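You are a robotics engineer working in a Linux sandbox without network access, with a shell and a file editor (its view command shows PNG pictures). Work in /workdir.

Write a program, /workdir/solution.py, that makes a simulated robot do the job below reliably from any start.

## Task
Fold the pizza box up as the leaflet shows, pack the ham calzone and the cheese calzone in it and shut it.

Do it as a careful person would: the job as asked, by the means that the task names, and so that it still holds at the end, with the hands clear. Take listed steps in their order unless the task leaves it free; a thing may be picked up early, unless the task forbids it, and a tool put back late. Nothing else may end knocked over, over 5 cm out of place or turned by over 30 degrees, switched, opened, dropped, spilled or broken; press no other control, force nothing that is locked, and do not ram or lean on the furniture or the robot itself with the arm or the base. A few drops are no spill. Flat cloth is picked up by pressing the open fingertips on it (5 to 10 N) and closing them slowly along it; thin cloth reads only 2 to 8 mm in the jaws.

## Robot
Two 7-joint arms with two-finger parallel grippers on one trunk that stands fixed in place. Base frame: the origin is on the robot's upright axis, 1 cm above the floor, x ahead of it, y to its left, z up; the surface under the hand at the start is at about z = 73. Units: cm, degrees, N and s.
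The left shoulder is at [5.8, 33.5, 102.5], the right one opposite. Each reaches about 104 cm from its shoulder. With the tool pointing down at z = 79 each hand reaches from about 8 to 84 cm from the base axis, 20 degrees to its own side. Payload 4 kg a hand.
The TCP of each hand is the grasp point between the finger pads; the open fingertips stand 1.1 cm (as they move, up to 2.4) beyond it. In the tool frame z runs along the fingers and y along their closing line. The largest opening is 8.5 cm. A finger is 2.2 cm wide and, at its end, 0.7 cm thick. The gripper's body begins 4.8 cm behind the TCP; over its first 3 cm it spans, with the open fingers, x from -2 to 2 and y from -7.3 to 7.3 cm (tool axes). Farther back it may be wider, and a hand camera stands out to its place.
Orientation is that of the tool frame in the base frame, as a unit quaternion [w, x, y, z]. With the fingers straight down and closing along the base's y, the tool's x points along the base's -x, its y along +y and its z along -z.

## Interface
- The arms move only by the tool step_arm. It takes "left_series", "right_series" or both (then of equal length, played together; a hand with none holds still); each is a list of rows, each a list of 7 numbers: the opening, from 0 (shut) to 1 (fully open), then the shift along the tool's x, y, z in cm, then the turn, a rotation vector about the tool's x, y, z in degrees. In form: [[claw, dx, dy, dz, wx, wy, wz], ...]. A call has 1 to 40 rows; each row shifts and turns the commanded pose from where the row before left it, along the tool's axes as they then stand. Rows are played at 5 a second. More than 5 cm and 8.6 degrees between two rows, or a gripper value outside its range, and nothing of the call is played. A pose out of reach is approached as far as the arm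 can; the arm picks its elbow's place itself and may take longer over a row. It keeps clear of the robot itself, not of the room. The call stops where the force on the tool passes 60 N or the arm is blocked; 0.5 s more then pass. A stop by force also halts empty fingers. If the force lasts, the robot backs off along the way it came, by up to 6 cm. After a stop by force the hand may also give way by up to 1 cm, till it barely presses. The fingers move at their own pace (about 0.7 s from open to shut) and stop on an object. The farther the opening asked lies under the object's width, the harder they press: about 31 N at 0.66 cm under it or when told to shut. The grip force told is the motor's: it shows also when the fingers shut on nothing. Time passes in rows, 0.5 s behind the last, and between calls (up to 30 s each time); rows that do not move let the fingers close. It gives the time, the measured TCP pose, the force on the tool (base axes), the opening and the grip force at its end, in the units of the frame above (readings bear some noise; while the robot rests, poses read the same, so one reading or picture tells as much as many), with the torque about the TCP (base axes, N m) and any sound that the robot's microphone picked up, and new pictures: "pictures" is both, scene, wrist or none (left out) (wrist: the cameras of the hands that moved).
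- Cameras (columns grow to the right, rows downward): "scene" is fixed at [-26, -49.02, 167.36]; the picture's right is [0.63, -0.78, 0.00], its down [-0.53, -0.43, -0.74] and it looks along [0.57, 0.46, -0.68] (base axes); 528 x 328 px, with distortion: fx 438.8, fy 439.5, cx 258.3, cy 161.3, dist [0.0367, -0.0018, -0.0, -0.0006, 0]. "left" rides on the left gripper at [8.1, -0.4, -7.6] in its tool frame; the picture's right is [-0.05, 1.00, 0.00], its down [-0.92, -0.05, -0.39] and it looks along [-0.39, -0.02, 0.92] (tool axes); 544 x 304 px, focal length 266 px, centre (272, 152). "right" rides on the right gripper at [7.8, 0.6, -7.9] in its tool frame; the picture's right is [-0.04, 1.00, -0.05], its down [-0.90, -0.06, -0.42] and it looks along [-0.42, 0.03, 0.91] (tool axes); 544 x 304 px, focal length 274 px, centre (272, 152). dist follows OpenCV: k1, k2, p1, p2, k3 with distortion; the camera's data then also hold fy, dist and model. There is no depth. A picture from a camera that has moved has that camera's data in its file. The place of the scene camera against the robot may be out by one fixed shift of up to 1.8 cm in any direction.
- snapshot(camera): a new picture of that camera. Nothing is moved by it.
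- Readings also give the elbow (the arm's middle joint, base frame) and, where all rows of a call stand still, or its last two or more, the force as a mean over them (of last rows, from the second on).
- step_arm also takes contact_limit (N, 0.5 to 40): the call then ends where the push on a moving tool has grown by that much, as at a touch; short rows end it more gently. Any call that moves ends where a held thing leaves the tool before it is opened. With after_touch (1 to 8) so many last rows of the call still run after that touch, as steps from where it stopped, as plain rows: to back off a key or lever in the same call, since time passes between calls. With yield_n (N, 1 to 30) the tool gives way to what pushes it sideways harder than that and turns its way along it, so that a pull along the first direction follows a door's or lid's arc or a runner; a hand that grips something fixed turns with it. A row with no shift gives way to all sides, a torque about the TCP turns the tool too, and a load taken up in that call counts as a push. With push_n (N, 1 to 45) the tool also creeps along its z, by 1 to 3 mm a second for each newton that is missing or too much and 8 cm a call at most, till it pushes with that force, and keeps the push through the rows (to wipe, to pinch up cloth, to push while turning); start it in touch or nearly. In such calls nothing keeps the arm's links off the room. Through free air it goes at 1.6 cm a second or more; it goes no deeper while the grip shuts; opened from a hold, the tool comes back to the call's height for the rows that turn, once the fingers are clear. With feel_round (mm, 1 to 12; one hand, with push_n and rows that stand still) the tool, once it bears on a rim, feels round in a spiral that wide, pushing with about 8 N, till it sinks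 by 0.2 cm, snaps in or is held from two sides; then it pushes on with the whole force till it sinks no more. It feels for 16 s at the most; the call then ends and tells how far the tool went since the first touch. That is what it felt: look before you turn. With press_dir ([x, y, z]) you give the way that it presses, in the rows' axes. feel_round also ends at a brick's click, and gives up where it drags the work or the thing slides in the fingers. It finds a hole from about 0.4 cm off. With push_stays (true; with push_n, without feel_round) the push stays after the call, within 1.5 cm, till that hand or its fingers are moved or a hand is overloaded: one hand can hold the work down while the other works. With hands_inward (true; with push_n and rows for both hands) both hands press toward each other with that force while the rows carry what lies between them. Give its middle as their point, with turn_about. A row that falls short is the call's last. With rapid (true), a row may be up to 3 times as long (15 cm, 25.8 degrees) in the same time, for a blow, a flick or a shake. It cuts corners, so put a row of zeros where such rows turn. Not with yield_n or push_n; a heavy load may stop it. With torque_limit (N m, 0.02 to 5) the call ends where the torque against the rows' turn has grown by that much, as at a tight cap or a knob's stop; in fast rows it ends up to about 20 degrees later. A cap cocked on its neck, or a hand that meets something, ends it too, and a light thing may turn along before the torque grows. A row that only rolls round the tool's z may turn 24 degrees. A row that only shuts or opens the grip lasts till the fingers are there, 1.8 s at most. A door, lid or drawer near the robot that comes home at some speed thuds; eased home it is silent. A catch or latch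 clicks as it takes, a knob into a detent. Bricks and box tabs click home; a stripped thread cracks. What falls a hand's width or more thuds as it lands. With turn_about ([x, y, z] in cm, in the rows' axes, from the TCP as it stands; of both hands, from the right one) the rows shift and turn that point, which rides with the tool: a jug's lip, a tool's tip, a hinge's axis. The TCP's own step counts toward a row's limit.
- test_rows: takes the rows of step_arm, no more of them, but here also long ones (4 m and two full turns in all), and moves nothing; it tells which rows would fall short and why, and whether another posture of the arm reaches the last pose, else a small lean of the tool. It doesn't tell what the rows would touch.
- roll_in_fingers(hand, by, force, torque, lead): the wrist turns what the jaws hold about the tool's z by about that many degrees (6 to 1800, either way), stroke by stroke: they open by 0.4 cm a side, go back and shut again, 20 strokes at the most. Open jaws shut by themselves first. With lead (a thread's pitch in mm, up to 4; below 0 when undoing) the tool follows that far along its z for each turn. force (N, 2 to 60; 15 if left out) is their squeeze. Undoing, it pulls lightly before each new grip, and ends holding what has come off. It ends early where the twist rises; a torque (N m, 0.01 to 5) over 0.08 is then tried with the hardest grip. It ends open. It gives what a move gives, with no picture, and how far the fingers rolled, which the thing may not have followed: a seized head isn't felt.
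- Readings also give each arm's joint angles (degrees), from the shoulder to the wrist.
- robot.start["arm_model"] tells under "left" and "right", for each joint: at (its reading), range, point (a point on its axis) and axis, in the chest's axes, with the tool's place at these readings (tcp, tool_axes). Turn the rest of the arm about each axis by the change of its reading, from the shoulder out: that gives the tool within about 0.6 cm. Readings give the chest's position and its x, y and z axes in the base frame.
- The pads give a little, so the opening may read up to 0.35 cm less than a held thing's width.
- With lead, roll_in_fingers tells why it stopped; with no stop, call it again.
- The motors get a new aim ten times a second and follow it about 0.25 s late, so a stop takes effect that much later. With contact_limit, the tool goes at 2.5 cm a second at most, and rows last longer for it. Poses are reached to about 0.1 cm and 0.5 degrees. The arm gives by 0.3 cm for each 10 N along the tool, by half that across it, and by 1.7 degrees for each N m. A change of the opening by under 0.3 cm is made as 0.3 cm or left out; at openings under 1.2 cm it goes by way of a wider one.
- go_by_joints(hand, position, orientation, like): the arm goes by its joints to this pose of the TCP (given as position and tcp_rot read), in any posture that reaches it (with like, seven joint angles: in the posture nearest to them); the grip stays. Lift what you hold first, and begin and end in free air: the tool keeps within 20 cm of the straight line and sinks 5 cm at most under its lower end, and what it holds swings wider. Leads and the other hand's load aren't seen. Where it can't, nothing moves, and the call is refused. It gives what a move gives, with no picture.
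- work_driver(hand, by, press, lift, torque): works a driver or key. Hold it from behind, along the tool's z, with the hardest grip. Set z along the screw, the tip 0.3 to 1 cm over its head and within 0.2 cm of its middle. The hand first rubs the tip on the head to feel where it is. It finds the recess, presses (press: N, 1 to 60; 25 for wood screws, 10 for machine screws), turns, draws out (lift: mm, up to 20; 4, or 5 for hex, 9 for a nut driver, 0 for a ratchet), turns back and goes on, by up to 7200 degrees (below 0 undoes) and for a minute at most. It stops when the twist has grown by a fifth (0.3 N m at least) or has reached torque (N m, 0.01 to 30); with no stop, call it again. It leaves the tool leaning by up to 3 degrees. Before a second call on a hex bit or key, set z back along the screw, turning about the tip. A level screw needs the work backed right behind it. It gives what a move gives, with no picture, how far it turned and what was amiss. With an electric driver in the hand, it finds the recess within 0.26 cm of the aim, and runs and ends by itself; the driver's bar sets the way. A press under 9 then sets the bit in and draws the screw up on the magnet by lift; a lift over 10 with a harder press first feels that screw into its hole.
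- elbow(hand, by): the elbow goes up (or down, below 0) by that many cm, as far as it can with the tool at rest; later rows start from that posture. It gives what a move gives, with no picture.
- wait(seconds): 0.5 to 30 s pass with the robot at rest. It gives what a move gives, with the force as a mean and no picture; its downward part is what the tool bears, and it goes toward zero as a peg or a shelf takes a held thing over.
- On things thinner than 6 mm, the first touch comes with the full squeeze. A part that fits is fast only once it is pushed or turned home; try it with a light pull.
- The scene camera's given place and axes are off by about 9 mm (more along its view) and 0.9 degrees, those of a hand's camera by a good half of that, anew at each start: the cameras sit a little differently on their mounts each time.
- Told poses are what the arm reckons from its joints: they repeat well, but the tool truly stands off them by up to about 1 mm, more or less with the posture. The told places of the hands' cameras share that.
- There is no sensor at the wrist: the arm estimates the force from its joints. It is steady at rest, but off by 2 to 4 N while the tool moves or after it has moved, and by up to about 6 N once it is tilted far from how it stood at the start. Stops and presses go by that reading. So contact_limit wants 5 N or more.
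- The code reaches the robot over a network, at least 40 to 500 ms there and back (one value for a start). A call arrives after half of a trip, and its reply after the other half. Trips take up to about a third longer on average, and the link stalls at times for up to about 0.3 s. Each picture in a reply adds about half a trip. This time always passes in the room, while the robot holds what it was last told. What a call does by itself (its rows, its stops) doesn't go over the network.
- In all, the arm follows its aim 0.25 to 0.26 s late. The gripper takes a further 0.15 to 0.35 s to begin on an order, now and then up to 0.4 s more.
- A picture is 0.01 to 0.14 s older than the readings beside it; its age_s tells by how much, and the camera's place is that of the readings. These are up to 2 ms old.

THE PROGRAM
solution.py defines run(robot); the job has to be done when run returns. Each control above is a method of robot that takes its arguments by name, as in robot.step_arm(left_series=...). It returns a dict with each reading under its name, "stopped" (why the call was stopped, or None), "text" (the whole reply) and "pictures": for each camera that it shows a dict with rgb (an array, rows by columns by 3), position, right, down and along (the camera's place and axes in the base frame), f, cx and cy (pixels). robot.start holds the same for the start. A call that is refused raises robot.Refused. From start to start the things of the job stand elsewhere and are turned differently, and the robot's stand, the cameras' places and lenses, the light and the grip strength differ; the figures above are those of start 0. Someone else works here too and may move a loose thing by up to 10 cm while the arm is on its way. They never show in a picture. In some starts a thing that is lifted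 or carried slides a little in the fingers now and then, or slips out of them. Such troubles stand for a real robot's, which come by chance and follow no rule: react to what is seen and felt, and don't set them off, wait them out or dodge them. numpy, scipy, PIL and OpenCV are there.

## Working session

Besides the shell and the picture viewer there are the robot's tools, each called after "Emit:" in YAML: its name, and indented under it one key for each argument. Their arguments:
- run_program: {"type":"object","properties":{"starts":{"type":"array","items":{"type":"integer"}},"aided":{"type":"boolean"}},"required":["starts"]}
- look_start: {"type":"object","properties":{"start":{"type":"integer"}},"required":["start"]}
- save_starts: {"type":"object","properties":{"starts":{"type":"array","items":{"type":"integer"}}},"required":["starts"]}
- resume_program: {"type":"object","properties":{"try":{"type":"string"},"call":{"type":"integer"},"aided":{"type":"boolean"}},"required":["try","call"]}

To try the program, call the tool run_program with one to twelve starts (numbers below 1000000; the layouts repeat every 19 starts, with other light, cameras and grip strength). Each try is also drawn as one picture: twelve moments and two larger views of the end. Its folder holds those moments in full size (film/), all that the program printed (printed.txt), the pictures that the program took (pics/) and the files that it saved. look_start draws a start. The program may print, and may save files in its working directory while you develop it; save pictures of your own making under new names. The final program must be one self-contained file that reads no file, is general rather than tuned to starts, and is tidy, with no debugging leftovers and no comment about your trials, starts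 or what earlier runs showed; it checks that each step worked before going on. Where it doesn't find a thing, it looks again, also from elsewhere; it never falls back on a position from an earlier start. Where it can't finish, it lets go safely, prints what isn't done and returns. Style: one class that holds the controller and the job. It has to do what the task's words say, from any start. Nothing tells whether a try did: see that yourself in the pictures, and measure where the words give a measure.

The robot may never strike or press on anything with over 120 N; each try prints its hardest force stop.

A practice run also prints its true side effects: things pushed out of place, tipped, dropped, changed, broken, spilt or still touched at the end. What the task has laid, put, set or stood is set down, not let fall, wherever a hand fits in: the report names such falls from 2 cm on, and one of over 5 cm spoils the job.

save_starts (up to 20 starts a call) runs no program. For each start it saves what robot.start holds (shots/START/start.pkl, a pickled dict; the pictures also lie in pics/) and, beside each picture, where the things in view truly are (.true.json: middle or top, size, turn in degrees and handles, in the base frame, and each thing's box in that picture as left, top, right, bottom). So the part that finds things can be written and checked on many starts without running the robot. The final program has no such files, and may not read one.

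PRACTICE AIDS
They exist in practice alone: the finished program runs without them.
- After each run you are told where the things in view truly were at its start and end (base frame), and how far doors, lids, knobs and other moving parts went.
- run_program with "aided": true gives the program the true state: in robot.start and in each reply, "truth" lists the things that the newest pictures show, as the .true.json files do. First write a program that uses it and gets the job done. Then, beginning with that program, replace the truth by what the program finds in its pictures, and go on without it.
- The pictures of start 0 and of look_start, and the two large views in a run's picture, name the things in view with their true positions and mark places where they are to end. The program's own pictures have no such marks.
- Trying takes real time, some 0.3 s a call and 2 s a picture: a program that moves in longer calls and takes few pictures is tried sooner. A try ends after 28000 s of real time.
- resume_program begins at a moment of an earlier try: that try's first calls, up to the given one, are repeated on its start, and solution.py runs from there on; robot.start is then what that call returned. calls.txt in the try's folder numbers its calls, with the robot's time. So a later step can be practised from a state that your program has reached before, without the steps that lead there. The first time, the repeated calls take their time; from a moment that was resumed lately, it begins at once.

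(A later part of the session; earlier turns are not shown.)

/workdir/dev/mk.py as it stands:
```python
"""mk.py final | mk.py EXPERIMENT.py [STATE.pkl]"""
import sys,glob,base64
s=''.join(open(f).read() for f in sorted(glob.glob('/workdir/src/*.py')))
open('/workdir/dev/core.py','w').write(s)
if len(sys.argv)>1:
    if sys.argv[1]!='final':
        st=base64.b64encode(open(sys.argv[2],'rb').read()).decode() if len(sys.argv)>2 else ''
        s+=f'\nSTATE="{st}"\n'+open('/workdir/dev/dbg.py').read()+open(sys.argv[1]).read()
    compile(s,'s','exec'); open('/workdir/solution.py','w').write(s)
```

```bash
cd /workdir && cat src/30_box.py
```

```text
    # ---- The box as a model ----

    def to_base(self, points):
        return np.asarray(points, float) @ turn(Z, self.box[2]).T + (*self.box[:2], self.table)

    def to_box(self, points):
        return (np.asarray(points, float) - (*self.box[:2], self.table)) @ turn(Z, self.box[2])

    def spread(self, boxes, points):
        """Where box points lie in the base frame for each of many poses of the box."""
        return points @ turn(Z, -boxes[..., 2]) + (boxes * (1, 1, 0) + Z * self.table)[..., None, :]

    @staticmethod
    def panels(folds):
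        """The outline of each panel in the box frame, at the middle of the card, for these fold angles."""
        front, top, inner = -HALF - WALL, -HALF - WALL - WALL_TOP, -HALF - WALL - WALL_TOP - INNER_WALL
        back, edge = HALF + WALL, HALF + WALL

        def mirrored(*half):
            return list(half) + [(-x, y) for x, y in reversed(half)]

        # name: parent, a point on the crease, the way out from it, outline
        parts = {
            "floor": (None, None, None, mirrored((HALF, -HALF), (HALF, HALF))),
            "front": ("floor", (0, -HALF), -Y, mirrored((HALF, -HALF), (HALF, front))),
            "top": ("front", (0, front), -Y, mirrored((7.3, front), (7.3, top))),
            "inner": ("top", (0, top), -Y, mirrored((7.3, top), (7.1, inner), (5.8, inner), (5.6, inner - 0.27),
                                                    (2.7, inner - 0.27), (2.5, inner))),
            "back": ("floor", (0, HALF), Y, mirrored((HALF, HALF), (HALF, back))),
            "lid": ("back", (0, back), Y, mirrored((LID_HALF, back), (LID_HALF, LID_END))),
            "flap": ("lid", (0, LID_END), Y, mirrored((6.7, LID_END), (5.5, LID_END + FLAP)))}
        for sx in (-1, 1):
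            side = [(HALF, -EAR_CREASE), (edge, -EAR_CREASE), (edge, EAR_CREASE), (HALF, EAR_CREASE)]
            wing = [(LID_HALF, 12.4), (8.5, 12.9), (9.6, 14.0), (10.3, 15.2), (LID_HALF + WING, 16.3),
                    (LID_HALF + WING, 24.2), (LID_HALF, 25.4)]
            parts[f"side{sx}"] = "floor", (sx * HALF, 0), sx * X, np.array(side) * (sx, 1)
            parts[f"wing{sx}"] = "lid", (sx * LID_HALF, 0), sx * X, np.array(wing) * (sx, 1)
            for sy, end in ((-1, EAR_CREASE + FRONT_EAR), (1, EAR_CREASE + BACK_EAR)):
                ear = [(7.8, EAR_CREASE), (7.8, end), (10.8, end), (11.8, end - 2), (11.8, EAR_CREASE)]
                parts[f"ear{sx}{sy}"] = f"side{sx}", (0, sy * EAR_CREASE), sy * Y, np.array(ear) * (sx, sy)
        outlines = {}
        for name, (_, _, _, outline) in parts.items():
            points, link = np.c_[outline, np.full(len(outline), CARD / 2)], name
            while link != "floor":
                parent, crease, out, _ = parts[link]
                pivot = np.r_[crease, CARD / 2]
                points, link = (points - pivot) @ turn(np.cross(out, Z), folds[link]).T + pivot, parent
            outlines[name] = points
        return outlines

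    def card_points(self, folds):
        """Points on the rims of the panels that stand off the table."""
        points = np.vstack([along_line(outline, 1.2) for outline in self.panels(folds).values()])
        return points[points[:, 2] > 1.5]

    def finger(self, point, axes, facing=(0, 0, 0)):
        """The pose that puts the shut fingers' tip on a box point: its lowest rim, or the one toward `facing`."""
        lead = axes.T @ (facing - Z / 2)
        rim = np.clip(lead[:2] * 8, -1, 1) * (FINGER_WIDTH / 2, FINGER_THICKNESS)
        axes = turn(Z, self.box[2]) @ axes
        return self.to_base(point) - axes @ (*rim, TIP), axes

    def jaws(self, point, axes, width):
        """The pose and opening that put the middle between the open fingertips on a box point."""
        tip = TIP + 5.715 * (np.sqrt(1 - (width / 11.43 - 0.103) ** 2) - 0.9947)
        axes = turn(Z, self.box[2]) @ axes
        return self.to_base(point) - axes[:, 2] * tip, axes, width

    # ---- Planning: a stroke is a list of key poses, with a cost and a tag that names it ----

    def pin_choices(self, spots, folds):
        """Poses that put the lowest corner of the shut fingers on a spot (x, y, z, cost) and keep off raised card."""
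        leans = [(0, 0)] + list(product((14, 26, 38), range(0, 360, 30)))
        choices = list(product(range(0, 360, 45), leans))
        axes = np.array([attitude(heading, *lean) for heading, lean in choices])
        corners = np.c_[np.clip(-8 * axes[:, 2, :2], -1, 1) * (FINGER_WIDTH / 2, FINGER_THICKNESS),
                        np.full(len(axes), TIP)]
        spots = np.repeat(np.array(spots, float), len(axes), 0)
        copies = len(spots) // len(axes)
        places = spots[:, :3] - np.tile(np.einsum("nij,nj->ni", axes, corners), (copies, 1))
        costs = spots[:, 3] + np.tile([(lean / 30) ** 2 for _, (lean, _) in choices], copies)
        axes = np.tile(axes, (copies, 1, 1))
        balls = places[:, None] + HAND_BALLS[:, :3] @ np.swapaxes(axes, 1, 2)
        card = np.vstack([self.card_points(each) for each in folds])
        keep = self.gap(balls, card, 0.9, first=0 if spots[0, 2] < 1 else 2) > 0
        keep &= self.on_table(self.to_base(spots[:, :3]), 1.5)
        return self.to_base(places[keep])[:, None], turn(Z, self.box[2]) @ axes[keep, None], costs[keep]

    @staticmethod
    def stacked(strokes):
        places, axes = (np.array([[pose[part] for pose in poses] for poses, _, _ in strokes]) for part in (0, 1))
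        return places, axes, [cost for _, cost, _ in strokes]

    def plan_solo(self, strokes, hands=HANDS):
        """Picks the hand and the stroke that suit each other best."""
        best = SimpleNamespace(cost=np.inf)
        for hand in hands if strokes else ():
            work = self.postures(hand, *self.stacked(strokes))
            if len(work.costs) and work.costs[0] < best.cost:
                poses, _, tag = strokes[work.index[0]]
                best = SimpleNamespace(cost=work.costs[0], hand=hand, poses=poses, tag=tag, swivel=work.swivels[0],
                                       balls=work.balls[0], pin=None)
        return best

    def pick_pin(self, pins, hold, stroke_balls, limit=np.inf):
        """The best of the holder's postures that leaves room for a stroke of the other arm, or None."""
        alive = np.arange(min(np.searchsorted(hold.costs, limit), 1200))
        gaps = np.full(len(alive), 99.0)
        for balls in stroke_balls[::-1]:
            gaps = np.minimum(gaps, self.gap(hold.balls[alive, 0], balls, RADII))
            alive, gaps = alive[gaps > 0.3], gaps[gaps > 0.3]
        arm = stroke_balls[:, WRIST_BALL:]
        arms = self.gap(hold.balls[alive, 0], arm.reshape(-1, 3), np.tile(RADII[WRIST_BALL:], len(arm)), first=WRIST_BALL)
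        costs = hold.costs[alive] + np.maximum(0, 2.5 - gaps) + np.maximum(0, 3 - arms / 3) ** 2
        if costs.min(initial=np.inf) >= limit:
            return None
        best = alive[costs.argmin()]
        return SimpleNamespace(cost=costs.min(), swivel=hold.swivels[best], balls=hold.balls[best],
                               pose=(pins[0][hold.index[best], 0], pins[1][hold.index[best], 0]))

    def plan_pair(self, strokes, pins, hands=HANDS, alone=0):
        """Picks a hand, a stroke and a pin for the other hand. The first `alone` poses are passed without the pin."""
        best = SimpleNamespace(cost=np.inf)
        for hand in hands if strokes else ():
            work = self.postures(hand, *self.stacked(strokes))
            if not len(work.costs) or work.costs[0] > best.cost:
                continue
            hold = self.postures(OTHER[hand], *pins)
            for index, swivel, balls, cost in zip(work.index, work.swivels, work.balls, work.costs):
                pin = self.pick_pin(pins, hold, balls[alone:], best.cost - cost)
                if pin:
                    poses, _, tag = strokes[index]
                    best = SimpleNamespace(cost=cost + pin.cost, hand=hand, poses=poses, tag=tag, swivel=swivel,
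                                           balls=balls, pin=pin)
        return best

    def take_places(self, plan):
        """Brings the working hand to where its stroke begins, after the other has pinned the box if that is planned."""
        if plan.cost == np.inf:
            raise RuntimeError("the work is out of reach")
        if plan.pin:
            holder, (place, axes), balls = OTHER[plan.hand], plan.pin.pose, plan.pin.balls
            self.travel(holder, (place + Z * 8, axes), plan.pin.swivel, np.vstack([balls, balls + Z * 8]))
            self.track_box([holder])
            self.pin(holder, plan.pin.pose)
        self.travel(plan.hand, plan.poses[0][:2], plan.swivel, plan.balls)
```

```bash
cd /workdir && cat src/50_see.py
```

```text
    # ---- Pictures ----

    def view(self, camera, picture=None):
        """A picture with its camera's data and a mask of where the arms are in the way."""
        picture = picture or self.robot.snapshot(camera=camera)["pictures"][camera]
        rgb = np.asarray(picture["rgb"], np.float32)
        colour = np.log(cv2.GaussianBlur(rgb, (0, 0), 0.8) + 8)
        view = SimpleNamespace(
            camera=camera, colour=colour, light=colour @ np.float32(BRIGHTER),
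            place=np.array(picture["position"], float), axes=np.c_[picture["right"], picture["down"], picture["along"]],
            focus=np.array([picture["f"], picture.get("fy", picture["f"])]), dist=picture.get("dist", (0, 0)),
            centre=np.array([picture["cx"], picture["cy"]]) - 0.5, clear=np.ones(rgb.shape[:2], np.float32))
        for hand in HANDS:
            place, axes = self.pose(hand)
            jaw = self.reading[hand + "_width"] / 2
            fingers = np.array([(0, side * (jaw + y), z - jaw ** 2 / 14, r) for side in (-1, 1)
                                for y, z, r in ((0.3, 1.6, 1.4), (0.5, 0, 1.6), (1, -2, 2), (1.5, -4, 2.4))])
            balls = np.c_[place + fingers[:, :3] @ axes.T, fingers[:, 3]]
            if hand != camera:
                balls = np.vstack([balls, np.c_[self.balls_now(hand), RADII + 0.3]])
            for *centre, radius in balls:
                ray = centre - view.place
                if ray @ view.axes[:, 2] > radius:
                    ring = centre + radius * turn(unit(ray), np.arange(0, 360, 30)) @ unit(np.cross(ray, view.axes[:, 0]))
                    cv2.fillPoly(view.clear, [np.int32(self.project(view, ring))], 0)
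        return view

    def project(self, view, points):
        """The pixels of points in the base frame."""
        mount = self.mounts[view.camera]
        local = ((points - view.place) @ view.axes - mount[:3]) @ turn(mount[3:], 1)
        flat = local[..., :2] / np.maximum(local[..., 2:], 0.5)
        square = np.minimum((flat ** 2).sum(-1, keepdims=True), 2)
        return view.centre + view.focus * flat * (1 + view.dist[0] * square + view.dist[1] * square ** 2)

    @staticmethod
    def sample(view, image, pixels):
        """The image's values at a grid of pixels; NaN outside the picture and behind the arms."""
        pixels = np.float32(pixels)
        values = cv2.remap(image, pixels, None, cv2.INTER_LINEAR)
        values[cv2.remap(view.clear, pixels, None, cv2.INTER_LINEAR) < 0.99] = np.nan
        return values

    def look(self, hands, target, distance, headings=range(0, 360, 30)):
        """Takes a picture of a point from above, with the hand and from the heading that suit best."""
        self.free_hands()
        leans, plans = [(0, 0), *product((12, 24, 36), range(0, 360, 45))], []
        turns = [attitude(heading, *lean) for heading, lean in product(headings, leans)]
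        for hand in hands:
            eye, gaze = self.cameras[hand]
            poses = [(target - axes @ (eye + gaze * distance), axes) for axes in turns]
            plans.append(self.plan_solo([([pose], 20 * (1 + pose[1][2] @ gaze), None) for pose in poses], [hand]))
        plan = min(plans, key=lambda each: each.cost)
        if plan.cost < np.inf:
            self.stand_aside(OTHER[plan.hand], np.vstack([plan.balls, plan.balls + target - plan.poses[0][0]]), 9)
        self.take_places(plan)
        return self.view(plan.hand)

    # ---- Seeing the box ----

    @staticmethod
    def first_hit(outlines, eye, targets):
        """How far toward each target, as a share of the way, a ray from the eye first meets a panel."""
        hits = np.full(len(targets), np.inf)
        for outline in outlines:
            normal = face_normal(outline)
            shares = (outline[0] - eye) @ normal / ((targets - eye) @ normal + 1e-9)
            spokes = outline - (eye + shares[:, None] * (targets - eye))[:, None]
            following = np.roll(spokes, -1, 1)
            winding = np.arctan2(np.cross(spokes, following) @ normal, (spokes * following).sum(-1)).sum(1)
            hits = np.where((abs(winding) > 3) & (shares > 0), np.minimum(hits, shares), hits)
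        return hits

    def rims(self, folds):
        """Points on the panels' rims, with the way along the rim, the way out of the panel and its normal."""
        parts = []
        for outline in self.panels(folds).values():
            edges, normal = np.roll(outline, -1, 0) - outline, face_normal(outline)
            counts = np.int32(norm(edges) / 0.61)
            edge = np.repeat(np.arange(len(outline)), counts)
            shares = np.concatenate([(np.arange(count) + 0.5) / count for count in counts])
            along = unit(edges[edge])
            parts.append([outline[edge] + edges[edge] * shares[:, None], along, np.cross(along, normal), along * 0 + normal])
        return np.concatenate(parts, 1)

    def seen_rims(self, eye, folds):
        """The rim points at which, for an eye in the box frame, white card borders on something darker.

        Returns which they are, their offsets to the visible face and the way across the border.
        """
        points, along, out, normal = self.rims(folds)
        outlines, to_eye = self.panels(folds).values(), unit(eye - points)
        facing = (normal * to_eye).sum(1)
        across = unit(np.cross(along, to_eye)) * np.sign(facing)[:, None]
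        lift = np.where(self.cut[:, None], normal * np.sign(facing)[:, None], across) * CARD / 2
        visible = self.first_hit(outlines, eye, points + lift + 0.05 * across) > 0.98
        backed = np.isfinite(self.first_hit(outlines, eye, points + lift + 0.45 * across))
        dark_cut = self.cut & ((out * to_eye).sum(1) > 0.7) & (points[:, 2] > 1)
        keep = visible & (abs(facing) > 0.08) & (dark_cut | ~backed)
        return keep, lift[keep], across[keep]

    def contrast(self, view, folds, boxes, reach, eye):
        """For each pose of the box, by how much the picture is brighter inside its rims than outside."""
        keep, lift, across = self.seen_rims(eye, folds)
        points = self.rims(folds)[0][keep] + lift
        inside, outside = (self.sample(view, view.light, self.project(
            view, self.spread(boxes, (points + side * across)[::int(reach * 2) + 1]))) for side in (-reach, reach))
        return np.nansum(np.clip(inside - outside, -0.5, 0.5) - 0.1, 1)

    def search_box(self, views, **options):
        """Tries poses all over the table, and fits the box from the few that suit the pictures best."""
        boxes = np.array(list(product(range(24, 86, 2), range(-16, 56, 2), range(-180, 180, 6))), float)
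        scores = np.concatenate([sum(self.contrast(view, self.folds, part, 1.6, Z * 60) for view in views)
                                 for part in np.array_split(boxes, 10)])
        table, folds, mounts = self.table, self.folds, self.mounts
        for _ in range(8):
            self.box, self.table, self.folds, self.mounts = boxes[scores.argmax()], table, dict(folds), dict(mounts)
            scores[(abs((boxes - self.box + 180) % 360 - 180) < (5, 5, 20)).all(1)] = -np.inf
            if self.fit_box(views, **options) > 0.65:
                return True
        self.table, self.folds, self.mounts = table, folds, mounts
        return False

    def find_borders(self, view, reach):
        """Looks across each seen rim, as far as `reach`, for the fall from white card to dark."""
        keep, lift, across = self.seen_rims(self.to_box(view.place), self.folds)
        points, along = self.rims(self.folds)[:2, keep]
        pixels, beside, ahead = (self.project(view, self.to_base(points + lift + step * 0.1)) for step in (0, across, along))
        normals = unit(ahead - pixels) @ [[0, 1], [-1, 0]]
        scales = ((beside - pixels) * normals).sum(1) * 10
        normals, scales = normals * np.sign(scales)[:, None], np.clip(abs(scales), 1, 40)
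        steps = np.arange(-40, 40.1, 0.5)
        lines = pixels[:, None] + normals[:, None] * steps[:, None]
        light = np.mean([self.sample(view, view.light, lines + (ahead - pixels)[:, None] * k) for k in (-2, 0, 2)], 0)
        falls, drops, steps = light[:, :-6] - light[:, 6:], np.exp(light[:, 1:-5]) - np.exp(light[:, 5:-1]), steps[3:-3]
        nearness = np.exp(-(steps / (reach * scales[:, None] + 1)) ** 2)
        peaks = (drops >= np.roll(drops, 1, 1)) & (drops >= np.roll(drops, -1, 1))
        best = np.where(peaks, np.tanh(np.nan_to_num(falls) * 2) * nearness, 0).argmax(1)
        seen = np.isfinite(falls[:, abs(steps) < 3]).all(1)
        weights = np.clip(np.nan_to_num(falls[np.arange(len(best)), best]) * 4 - 0.3, 0, 1)
        return SimpleNamespace(view=view, index=np.flatnonzero(keep)[seen], lift=lift[seen], normals=normals[seen],
                               scales=scales[seen], weights=weights[seen], pixels=(pixels + normals * steps[best, None])[seen])

    def fit_box(self, views, calibrate=False, table_doubt=0.0, credit=0):
        """Fits the box's pose and its folded creases to the pictures; to calibrate, also the cameras' mounts.

        Returns the share of the seen rim points that were found, with `credit` more counted as found.
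        """
        creases = [name for name, angle in self.folds.items() if angle]
        locked = FOLLOWERS["top"] if self.folds["top"] > 75 else ()
        cameras = sorted({view.camera for view in views}) if calibrate else []
        start = np.concatenate([self.box, [self.table], [self.folds[name] for name in creases],
                                *(self.mounts[camera] for camera in cameras)])
        doubts = np.r_[2, 2, 5, table_doubt, [1 if name in locked else 4 for name in creases], [0.5] * 6 * len(cameras)]

        def misses(change):
            values = start + change * doubts
            self.box, self.table = values[:3], values[3]
            self.folds.update(zip(creases, values[4:]))
            self.mounts.update(zip(cameras, values[4 + len(creases):].reshape(-1, 6)))
            points = self.rims(self.folds)[0]
            return np.concatenate([((self.project(b.view, self.to_base(points[b.index] + b.lift)) - b.pixels)
                                    * b.normals).sum(1) / b.scales for b in borders])

        change = np.zeros(len(start))
        for reach in (1.5, 1.0, 0.6, 0.3, 0.2):
            borders = [self.find_borders(view, reach) for view in views]
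            trust = np.concatenate([b.weights for b in borders])
            nudged = np.array([misses(change + nudge) for nudge in np.eye(len(start)) / 100])
            errors = misses(change)
            slopes, step = (nudged - errors) * 100, change * 0
            slopes[[4 + i for i, name in enumerate(creases) if "ear" in name]] *= reach < 0.5
            for _ in range(8):
                weighted = slopes * trust / (1 + ((errors + step @ slopes) * 3 / reach) ** 2) / 0.15 ** 2
                spread = np.linalg.inv(weighted @ slopes.T + np.eye(len(start)))
                step = -spread @ (weighted @ errors + change)
            change = change + step
            errors = misses(change)
        self.last = borders, errors
        found = (abs(errors) < 0.2) & (trust > 0.2)
        return (found.sum() + credit) / (len(found) + 5)

    def track_box(self, hands):
        """Corrects the box's pose from the cameras of hands that hover over it."""
        box, folds = self.box, dict(self.folds)
        share = self.fit_box([self.view(hand) for hand in hands], credit=8)
        self.folds = folds
        if share < 0.45 or (abs(self.box - box) > (1.3, 1.3, 5)).any():
            self.box = box
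            raise RuntimeError("the box is not where it was")

    def outcomes(self, step):
        """The fold angles that a step may have left, the expected ones first."""
        spans = OUTCOMES.get(step, {step: range(0, 96, 3)})
        return [self.after(step)] + [self.folds | dict(zip(spans, angles)) for angles in product(*spans.values())]

    def inspect(self, steps=()):
        """Looks at the box from above, finds it wherever it has gone and measures what these steps have done."""
        box, folds, lid_end = self.box, dict(self.folds), self.panels(self.folds)["lid"][1]
        target = (0, max(lid_end[1], 0) / 2 * (self.folds["top"] > 75 and "top" not in steps), lid_end[2] / 2)
        for distance, headings in ((32, range(0, 360, 30)), (50, (0, 180)), (50, (90, 270))):
            self.box, self.folds = box, dict(folds)
            view = self.look(HANDS, self.to_base(target), distance, headings)
            for search in (False, True):
                if search and not self.search_box([view]):
                    break
                self.fit_box([view])
                eye, self.folds = self.to_box(view.place), dict(folds)
                for step in steps:
                    outcomes = self.outcomes(step)
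                    scores = np.ravel([self.contrast(view, each, self.box[None], 0.2, eye) for each in outcomes])
                    self.folds = outcomes[scores.argmax() * (scores.max() > scores[0] + 1)]
                if self.fit_box([view]) > 0.62:
                    self.folds = self.folds if steps else folds
                    return view
        raise RuntimeError("the box cannot be found")
```

```bash
cd /workdir && cat src/70_job.py; cat dev/brief.py; cat dev/dbg.py; cat dev/full.py; cat dev/res.sh
```

```text
    # ---- Packing ----

    @staticmethod
    def rim_of(place, yaw):
        return place + CALZONE @ turn(Z, -yaw)

    def carry_poses(self, calzone, berth, grip, spin, high):
        """The calzone's places and yaws on its way into the box, and the poses of the hand that holds it."""
        start, goal = calzone.place, self.to_base(berth + Z * 0.1)
        aloft = [((start + (goal - start) * part) * (1, 1, 0) + Z * (self.table + high), part) for part in np.linspace(0, 1, 7)]
        way = [(place, calzone.yaw + spin * part) for place, part in
               [(start + Z * 9, 0), (start, 0), *aloft, (goal + Z * 4, 1), (goal, 1)]]
        tips = (grip[0, 2], 0, 0.2 + abs(grip[2, :2]) @ (FINGER_WIDTH / 2, 2.4))
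        return way, [self.jaws(self.to_box(place + turn(Z, yaw) @ tips), turn(Z, yaw - self.box[2]) @ grip, 4.5)[:2]
                     for place, yaw in way]

    def plan_carry(self, calzone, berth, others):
        """Plans a grip across the calzone and a way into the box that touches neither card nor other food."""
        food = np.reshape([self.rim_of(other.place, other.yaw) for other in others], (-1, 3))
        card, strokes = self.to_base(self.card_points(self.folds)), []
        for heading, lean, tilt, yaw, high in product((0, 180), (0, -15, 15, -28, 28, -38, 38), (0, -8, 8), (90, 270), (6.3, 22)):
            spin = (self.box[2] + yaw - calzone.yaw + 180) % 360 - 180
            tag = turn(X, tilt) @ attitude(heading, lean), spin, high
            way, poses = self.carry_poses(calzone, berth, *tag)
            balls = np.array([place + HAND_BALLS[:, :3] @ axes.T for place, axes in poses])
            swept = np.vstack([self.rim_of(*each) for each in way[2:-2]])
            gap = min(self.gap(balls, np.vstack([card, food + Z * 2]), 0.3, first=2).min(), norm(swept[:, None] - card).min() - 1)
            if gap > 0.3:
                strokes.append((poses, (lean / 20) ** 2 + abs(tilt) / 4 + abs(spin) / 120 + high / 4, tag))
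        plan = self.plan_solo(strokes)
        fingers = calzone.place + np.outer((-3.4, 3.4), turn(Z, calzone.yaw) @ Y)
        plan.cost += 10 * max(0, 2 - norm(fingers[:, None] - food).min(initial=9))
        return plan

    def pack_one(self, calzone, berth, plan):
        self.take_places(plan)
        hand = plan.hand
        self.set_jaws(hand, 6.2)
        near = self.find_calzones(self.view(hand), calzone.place, 2.5, calzone.place[2] - self.table)
        if not near or cos(near[0].yaw - calzone.yaw) < 0.96:
            raise RuntimeError("a calzone is not where it was")
        grip, spin, high = plan.tag
        poses = self.carry_poses(near[0], berth, grip, spin + (calzone.yaw - near[0].yaw + 180) % 360 - 180, high)[1]
        self.glide(hand, [(poses[1][0] + Z * 3, poses[1][1])], pace=1.5)
        if not self.glide(hand, poses[1:2], pace=0.4, contact_limit=6):
            raise RuntimeError("the fingers do not fit round a calzone")
        self.gripping = hand
        for width in (5.2, 4.65, 4.2, 3.8):
            self.set_jaws(hand, width)
            if self.reading[hand + "_finger_force"] > 2.2:
                break
        if not self.glide(hand, poses[2:], pace=1, rest=1):
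            raise RuntimeError("a calzone slipped from the fingers")
        self.let_go()
        self.glide(hand, [poses[-2]], pace=1)

    def loose_calzones(self, wanted):
        """Looks where the food lay, and then all over the table, for calzones outside the box."""
        for headings in (None, (0, 180), (90, 270)):
            if headings:
                self.find_food([self.look(HANDS, self.table_middle, 52, headings)])
            found = []
            for patch in self.patches:
                view = self.look(HANDS, patch, 34)
                self.find_food([view])
                for calzone in self.find_calzones(view, patch, 16, BOARD):
                    calzone.place[2] -= BOARD * (self.distance(calzone.place, "board") > 0)
                    outside = abs(self.to_box(calzone.place)[:2]).max() > HALF and self.on_table(calzone.place)
                    if outside and all(norm(calzone.place - other.place) > 4 for other in found):
                        found.append(calzone)
            if len(found) >= wanted or found and headings:
                return sorted(found, key=lambda calzone: -calzone.score)[:wanted]
        raise RuntimeError("a calzone cannot be found")

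    def pack(self):
        """Brings each calzone to a berth in the box; one that lies badly in it is laid anew first."""
        trouble = "they do not come to lie in the box"
        for _ in range(8):
            inside = self.find_calzones(self.inspect(), self.box, 6, CARD)
            rims = [self.to_box(self.rim_of(each.place, each.yaw)) for each in inside]
            if len(inside) == 2 and all(abs(rim[:, :2] - (0, 0.7)).max() < 6.6 for rim in rims):
                return
            askew = [each for each, rim in zip(inside, rims) if abs(abs(rim[:, 0]) - 3.1).max() > 3.2 or rim[:, 1].min() < -5.9]
            try:
                loose = askew or self.loose_calzones(2 - len(inside))
                self.obstacles = {name: planes for name, planes in self.obstacles.items() if "food" not in name}
                options = []
                for calzone, berth in product(loose, BERTHS):
                    others = [other for other in inside + loose if other is not calzone]
                    if all(norm(other.place - self.to_base(berth)) > 3.5 for other in others):
                        options.append((calzone, berth, self.plan_carry(calzone, berth, others)))
                self.pack_one(*min(options, key=lambda option: option[2].cost))
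            except RuntimeError as error:
                trouble = self.note(error)
        raise RuntimeError(f"the calzones are not packed: {trouble}")

    # ---- The job ----

    def survey(self, pictures):
        """Finds the blank and the room, and calibrates the hand cameras on the blank and on a touch of it."""
        views = [self.view(camera, pictures.get(camera)) for camera in (*HANDS, "scene")]
        if not self.search_box(views, calibrate=True, table_doubt=1):
            raise RuntimeError("the blank cannot be found")
        left, wall = self.find_wall(views[:1])
        self.obstacles = {"wall": np.array([wall]), "unexplored": np.array([(*Z, self.table + STOVE_HEIGHT)])}
        self.table_middle = self.to_base((0, 0, 0)) + turn(Z, left) @ (self.box[:2] @ wall[:2] - wall[3] - 34, -6, 0)
        views = [self.look(["left"], self.table_middle, 52, [left + angle]) for angle in (90, 0)]
        if self.fit_box(views, calibrate=True, table_doubt=1) < 0.75:
            raise RuntimeError("the blank does not lie still")
        self.find_room(views)
        views += [self.look(["left"], self.to_base((0, 6, 0)), 36, (-30, 0)), self.look(["right"], self.to_base((0, 6, 0)), 36)]
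        self.perform(self.touch_blank())
        if self.fit_box(views, calibrate=True) < 0.75 or min(self.fit_box([view]) for view in views[::-1]) < 0.65:
            raise RuntimeError("the blank does not lie still")
        self.find_room(views)

    def touch_blank(self):
        """Feels how high the table is."""
        strokes = [([self.finger((0, y, high), attitude(heading)) for high in (10, -1.5)], abs(y) / 10, None)
                   for heading, y in product(range(0, 360, 45), (-5, 0, 10, 20)) if self.on_table(self.to_base((0, y, 0)), 2)]
        plan = self.plan_solo(strokes)
        hand, _ = yield plan
        place, axes = plan.poses[1]
        self.glide(hand, [(place + Z * 3.5, axes)])
        if self.glide(hand, [(place, axes)], pace=0.15, contact_limit=6):
            raise RuntimeError("the finger does not reach the table")
        self.table = self.pose(hand)[0][2] - TIP - CARD

    def step(self, name):
        steps = {"inner": self.crease_inner_wall, "front": self.raise_front, "top": self.roll_inner_wall,
                 "flap": self.raise_flap, "back": self.crease_back, "lid": self.raise_back, "shut": self.shut_lid}
        for sx in (-1, 1):
            steps |= {f"side{sx}": partial(self.raise_side, sx), f"wing{sx}": partial(self.raise_wing, sx)}
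            steps |= {f"ear{sx}{sy}": partial(self.turn_ear, sx, sy) for sy in (-1, 1)}
        return steps[name]()

    def perform(self, step, plan=None):
        plan = plan or next(step)
        self.take_places(plan)
        self.track_box(HANDS if plan.pin else [plan.hand])
        with suppress(StopIteration):
            step.send((plan.hand, plan.tag))
        self.free_hands()

    def after(self, name):
        """The fold angles that a step is expected to leave."""
        if name == "shut":
            return dict.fromkeys(self.folds, 90.0)
        return self.folds | {name: RESTS[name]} | FOLLOWERS.get(name, {})

    def effort(self, due, later, box, limit=np.inf):
        """How awkward the steps that are due, and a little the later ones, would be with the box at this pose."""
        kept, self.box, effort = (self.box, self.folds), box, 0
        for name in due + later:
            if effort < limit:
                cost, self.folds = next(self.step(name)).cost, self.after(name)
                effort = max(effort, cost) if name in due else effort + np.clip(cost - AWKWARD + 1, 0, 1)
        self.box, self.folds = kept
        return effort

    def slides(self, spot):
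        """Yields ways to slide the box, with their tolls: short ones first that bring a box point in easy reach."""
        card = np.vstack([along_line(outline, 3) for outline in self.panels(self.folds).values()])
        middle = np.array([(0, (card[:, 1].min() + card[:, 1].max()) / 2, 0)])
        moves = np.moveaxis(np.mgrid[-30:17:2, -36:25:2, -220:221:10], 0, -1)
        boxes = self.box + moves + self.to_base(middle) - self.spread(self.box + moves * Z, middle)[..., 0, :]
        points = self.spread(boxes, card)
        clearances = self.distance(points).min(-1)
        free = (clearances > 1.2) & self.on_table(self.spread(boxes, np.array([(0, -3, 0), (0, 7, 0)])), 4).all(-1)
        steps = norm(np.moveaxis(np.mgrid[-1:2, -1:2, -1:2], 0, -1)) * 0.06
        tolls = np.where(moves.any(-1), 99.0, 0)
        for _ in range(45):
            onward = grey_erosion(tolls, structure=-steps, mode="nearest") + np.maximum(3 - clearances, 0) / 30
            tolls = np.where(free, np.minimum(tolls, onward), tolls)
        reach = np.max([norm((self.spread(boxes, spot[None]) - self.shoulder[hand])[..., 0, :2]) for hand in HANDS], 0)
        ranks = tolls + np.maximum(reach - 60, 0) / 4 + np.maximum(5 - clearances, 0) / 2 + 12 * (~self.on_table(points)).mean(-1)
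        padded = np.pad(tolls, 1, constant_values=99)
        while ranks.min() < 99:
            cells = [np.unravel_index(ranks.argmin(), ranks.shape)]
            while tolls[cells[-1]]:
                near = padded[tuple(slice(i, i + 3) for i in cells[-1])] + np.where(steps, steps, 99)
                cells.append(tuple(np.add(cells[-1], np.unravel_index(near.argmin(), near.shape)) - 1))
            yield np.array([boxes[cell] for cell in cells[::-1]]), tolls[cells[0]]
            ranks += 2 * np.exp(-norm((moves - moves[cells[0]]) / (5, 5, 20)) ** 2)

    def make_reachable(self, due, later):
        """Slides the box to a better place if a step that is due would be awkward where it lies."""
        if self.effort(due, [], self.box) < AWKWARD:
            return
        self.find_food([self.look(HANDS, patch, 40) for patch in self.patches or [self.table_middle]])
        best, best_way = self.effort(due, later, self.box), None
        spot = Y * (-3 if due[0] in TRAY_STEPS else 3 if self.folds["flap"] else 17)
        for tries, (way, toll) in enumerate(self.slides(spot)):
            if tries > (12 if best < AWKWARD else 50):
                break
            if next(self.slide_box(way)).cost < AWKWARD:
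                effort = self.effort(due, later, way[-1], best - toll) + toll
                if effort < best:
                    best, best_way = effort, way
        if best_way is not None:
            self.perform(self.slide_box(best_way))
            self.inspect()

    def fold(self, stage):
        """Folds the creases of one stage, the handiest first, until all are seen to stand."""
        trouble = "it springs back too far"
        for attempts_left in range(7, -1, -1):
            todo = [name for name, (_, least) in stage.items() if self.folds[name] < least]
            if not todo:
                return
            if not attempts_left:
                raise RuntimeError(f"the box is not folded ({', '.join(todo)}): {trouble}")
            phase = TRAY_STEPS if todo[0] in TRAY_STEPS else LID_STEPS
            later = phase[phase.index(list(stage)[-1]) + 1:]
            try:
                if max(self.folds["side-1"], self.folds["side1"]) > 70:
                    self.make_reachable(todo, later)
                while todo:
                    steps = {name: self.step(name) for name in todo}
                    plans = {name: next(step) for name, step in steps.items()}
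                    name = min(plans, key=lambda each: plans[each].cost)
                    self.perform(steps[name], plans[name])
                    self.folds = self.after(name)
                    todo.remove(name)
            except RuntimeError as error:
                trouble = self.note(error)
            self.inspect(stage)

    def shut(self):
        trouble = "it springs open"
        for _ in range(5):
            self.make_reachable(["shut"], [])
            self.pack()
            try:
                self.perform(self.step("shut"))
                self.folds = self.after("shut")
            except RuntimeError as error:
                trouble = self.note(error)
            self.inspect(["shut"])
            if self.folds["back"] + self.folds["lid"] > 172:
                return
        raise RuntimeError(f"the lid is not shut: {trouble}")

    def do_job(self):
        try:
            self.survey(self.robot.start["pictures"])
        except RuntimeError as error:
            self.note(error)
            self.survey({})
        for stage in STAGES:
            self.fold(stage)
        self.shut()

    def note(self, error):
        return error


def run(robot):
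    packer = PizzaBoxPacker(robot)
    try:
        packer.do_job()
    except (RuntimeError, robot.Refused) as error:
        print(f"The job is not done: {error}.")
        with suppress(RuntimeError, robot.Refused):
            packer.free_hands()
"""brief.py [RUN]: compact logs"""
import sys,glob,re
n=sys.argv[1] if len(sys.argv)>1 else sorted(glob.glob('/workdir/runs/*'))[-1].split('/')[-1][:3]
for d in sorted(glob.glob(f'/workdir/runs/{n}*'),key=lambda d:int(d.split('start')[1])):
    st=int(d.split('start')[1]); o=f'--- {n} {st} L{st%19}:'
    for l in open(d+'/log.txt'):
        l=l.rstrip(); w=l.split() or ['']
        if ' lean ' in l:
            c=float(re.search(r' c(-?[\d.]+) ',l)[1])
            if w[1]=='slide_box': o+=f" {w[0]}MOVE{[round(float(x)) for x in l[l.index('[')+1:l.index(']')].split()]}".replace(', ',',')
            elif c>5: o+=f' {w[0]}{w[2] if w[1]=="raise_panel" else w[1]}:c{c:.0f}'
        elif w[0] in('inspect','track','survey'):
            e=re.search(r'err\[(.*?)\]',l)[1]; e=[abs(float(x)) for x in e.split()] if e!='?' else [0,0,0]
            bad=[m[0] for m in re.finditer(r'(\w+)=(-?\d+)/(-?\d+)',l) if abs(int(m[2])-int(m[3]))>(15 if m[1][-1]=='E' else 7)]
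            k=1.7 if w[0]=='track' else 1
            if int(w[1])>15 and (max(e[:2])>.35*k or e[2]>1.3*k or bad or w[0]=='inspect' and float(w[2])<.68): o+=f" <{w[0][:3]}{w[1]} {w[2][:4]} {e} {' '.join(bad)}>"
        elif len(w)>1 and w[1]=='pack': o+=f' {w[0]}pack'
        elif "'click, click'}" in l: o+=' click'
        elif w[0]=='DONE': o+=' '+l
        else: o+='\n   '+l.replace('perform perform ','')[:210]+'\n  '
    print(re.sub(r'\n\s*\n','\n',o))

import pickle, base64, traceback, time
np.set_printoptions(precision=1,suppress=True,linewidth=200)
_log=open('log.txt','w'); _all=open('all.txt','w')
def log(*a,both=True):
    for f in (_log,_all) if both else (_all,): f.write(' '.join(map(str,a))+'\n'); f.flush()
SH={'left side':'LS','right side':'RS','left front ear':'LFE','right front ear':'RFE','left back ear':'LBE','right back ear':'RBE','front wall':'FW','wall top':'WT','inner wall':'IW','back wall':'BW','lid':'LID','left lid wing':'LW','right lid wing':'RW','lid flap':'FL'}
class Spy:
    def __init__(s,r): s.r=r; s.start=r.start; s.Refused=r.Refused; s.n=0; s.T={}; s.shown={}; s.job=None; s.loud=False; s.see(r.start)
    def see(s,rep):
        s.new={t['name'].replace('pizza box ',''):t for t in rep.get('truth') or []}; s.T.update(s.new)
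    def changes(s):
        out=[]
        for k,v in SH.items():
            if k in s.new and abs(s.new[k]['now']-s.shown.get(k,0))>1.5: s.shown[k]=s.new[k]['now']; out.append(f"{v}={s.shown[k]:.0f}")
        for k in ('pizza box','ham calzone','cheese calzone'):
            b=s.new.get(k)
            if b:
                v=np.array([*b['centre'],b['yaw'],b['tilt']])
                if (abs(v-s.shown.get(k,0))>[.15,.15,.15,1.5,1.5]).any(): s.shown[k]=v; out.append(f'{k[:3]}{v}')
        return ' '.join(out)
    def __getattr__(s,name):
        def call(**kw):
            g=''
            if name=='go_by_joints':
                j=s.job; h=kw['hand']; B=j.balls(h,*j.place_arm(h,np.linspace(j.posture(h)[0],kw['like'],12))); O=j.balls_now(OTHER[h])
                g='gaps '+' '.join(f'{v[0]:.1f}/{v.min():.1f}/{v[-1]:.1f}' for v in (j.gap(B,O[k:],RADII[k:],k) for k in (0,14)))
            try: rep=getattr(s.r,name)(**kw)
            except s.Refused as e: log('REFUSED',name,g or str(e)[:150]); raise
            s.n+=1; s.see(rep); j=s.job; out=f"{s.n} {name[:4]} t={rep.get('t')}"
            for h in HANDS:
                if (h+'_series' in kw or kw.get('hand')==h) and h+'_position' in rep:
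                    R=Rotation.from_quat(np.roll(rep[h+'_tcp_rot'],-1)).as_matrix(); p=np.array(rep[h+'_position']); w=rep[h+'_width']
                    tip=TIP+5.715*(np.sqrt(1-(w/11.43-0.103)**2)-0.9947)
                    out+=f" {h[0]}{j.to_box(p+R[:,2]*tip)} F{np.round(rep[h+'_wrist_force']@turn(Z,j.box[2])).astype(int)}"+(f" w{w} g{rep[h+'_finger_force']:.0f}" if w>0.05 else '')
            if j.pinning and j.pinning+'_position' in rep:
                d=(rep[j.pinning+'_position']-j.aim[j.pinning][0])@turn(Z,j.box[2])
                if abs(d-s.shown.get('d',0)).max()>.15: s.shown['d']=d; out+=f' pin{d}'
            ex={k:v for k,v in rep.items() if k not in ('text','taken','t','truth','pictures','chest position','chest axes','head pan, tilt') and v is not None and not k.startswith(('left_','right_'))}
            ex={k[:150]:str(v)[:90] for k,v in ex.items() if 'stopped in' not in k and 'joints allow' not in k}
            log(out,g,'#',s.changes(),ex or '',both=s.loud or any('so far' not in k and 'left the tool' not in v and not ('changed by as much' in v and s.n<25) for k,v in ex.items()))
            return rep
        return call
class Dbg(PizzaBoxPacker):
    def __init__(s,robot):
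        spy=Spy(robot); spy.job=s
        if STATE:
            d=pickle.loads(base64.b64decode(STATE)); spy.n=d.pop('n'); spy.T=d.pop('T')|spy.T; s.__dict__.update(d); s.robot=spy
            s.reading=spy.wait(seconds=0.5)
        else: super().__init__(spy)
    def mark(s,tag):
        r=s.robot
        log(f'== {tag} call {r.n} t={s.reading["t"]} box{s.box}',' '.join(f"{v}={r.T[k]['now']:.0f}"+'?'*(k not in r.new) for k,v in SH.items() if k in r.T and abs(r.T[k]['now'])>1))
        pickle.dump({k:v for k,v in s.__dict__.items() if k not in('robot','reading')}|{'n':r.n,'T':r.T},open(f'state{r.n}.pkl','wb'))
    def snap(s,*cams):
        for c in cams or ('scene',): s.robot.snapshot(camera=c)
    def true_box(s):
        T=s.robot.new; b=s.robot.T['pizza box']; c=np.array(b['centre'][:2]); yaw=b['yaw']
        P={'left side':(-7.65,0),'right side':(7.65,0),'front wall':(0,-7.65),'back wall':(0,7.65)}
        A=np.array([v for k,v in P.items() if k in T]+[(0,0)]); B=np.array([T[k]['pivot'][:2] for k in P if k in T]+[c])
        if len(A)>3:
            yaw=np.degrees(np.angle((((B-B.mean(0))@[1,1j])*((A-A.mean(0))@[1,-1j])).sum())); c=B.mean(0)-turn(Z,yaw)[:2,:2]@A.mean(0)
        return np.array([*c,yaw])
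class Stop(Exception): pass
class Shadow(Dbg):
    patience=0
    def err(s):
        if 'pizza box' not in s.robot.new: return '[?]'
        d=(s.box-s.true_box()+180)%360-180; d[:2]=(d*(1,1,0)@turn(Z,s.box[2]))[:2]; return str(d)
    def ferr(s,names=None):
        T=s.robot.new; return ' '.join(f"{SH[v]}={s.folds[k]:.0f}/{T[v]['now']:.0f}" for k,v in NM.items() if v in T and (k in (names or ()) or abs(s.folds[k]-T[v]['now'])>8))
    def note(s,e):
        tb=traceback.extract_tb(e.__traceback__); log('!!',s.robot.n,str(e)[:110],'<',' '.join(f.name for f in tb[1:]))
        s.patience-='work is out of reach' not in str(e)
        if s.patience<0: s.snap('scene'); raise Stop()
        return e
    def fit_box(s,views,**k):
        s.share=super().fit_box(views,**k); return s.share
    def view(s,*a):
        v=super().view(*a)
        if len(a)<2 or not a[1]: pickle.dump((s.reading|{'pictures':None},s.robot.new,s.true_box(),{k:x for k,x in s.__dict__.items() if k not in('robot','reading','last') and not callable(x)}),open(f'view{s.robot.n}.pkl','wb'))
        return v
    def track_box(s,hands):
        b=s.box.copy()
        try: super().track_box(hands)
        finally: log(f'  track {s.robot.n} {s.share:.2f} moved{s.box-b} err{s.err()}',both=s.share<.55 or 'pizza box' in s.robot.new and (abs((s.box-s.true_box()+180)%360-180)>(.4,.4,1.5)).any())
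    def inspect(s,creases=()):
        try: return super().inspect(creases)
        finally: log(f'  inspect {s.robot.n} {s.share:.2f} err{s.err()}',s.ferr(creases)); s.save()
    def save(s):
        r=s.robot; pickle.dump({k:v for k,v in s.__dict__.items() if k not in('robot','reading','last','patience') and not callable(v)}|{'n':r.n,'T':r.T},open(f'state{r.n}.pkl','wb'))
    def survey(s,p):
        super().survey(p); T=s.robot.T
        log(f'survey {s.robot.n} box{s.box} err{s.err()} table {s.table:.2f}/{T["pizza box"]["centre"][2]-.15:.2f}'); s.save()
    def perform(s,step,plan=None):
        plan=plan or next(step); L=step.gi_frame.f_locals
        ln=lambda a:f'{np.degrees(np.arccos(min(1,-a[2,2]))):.0f}'
        if plan.cost<np.inf: log(s.robot.n,step.__name__,*[L[k] for k in ('name','sx','sy') if k in L],L['way'][-1] if 'way' in L else '',plan.hand[0],f'c{plan.cost:.1f} lean',ln(plan.poses[-1][1]),ln(plan.pin.pose[1]) if plan.pin else '')
        super().perform(step,plan)
    def pack_one(s,c,berth,plan):
        if plan.cost<np.inf: log(s.robot.n,'pack',c.place,c.yaw,berth[0],plan.hand[0],f'c{plan.cost:.1f}',plan.tag[1:])
        super().pack_one(c,berth,plan)
NM={'side-1':'left side','side1':'right side','ear-1-1':'left front ear','ear1-1':'right front ear','ear-11':'left back ear','ear11':'right back ear','front':'front wall','top':'wall top','inner':'inner wall','back':'back wall','lid':'lid','wing-1':'left lid wing','wing1':'right lid wing','flap':'lid flap'}
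def run(robot):
    try: main(robot)
    except Stop: pass
    except Exception: log('\n'.join(l[:160] for l in traceback.format_exc().split('\n') if '^^' not in l)[-700:])

def main(robot):
    s=Shadow(robot); s.patience=2
    s.do_job(); log('DONE',s.robot.n,s.reading['t'],s.ferr(['back','lid','flap']))
#!/bin/bash
# res.sh RUN CALL LOUD PATIENCE: build a solution that carries on from a saved state
cd /workdir; (echo "LOUD=${3:-0}; PAT=${4:-0}"; cat dev/rest.py) > /tmp/rest.py; python3 dev/mk.py /tmp/rest.py runs/$1/state$2.pkl
```

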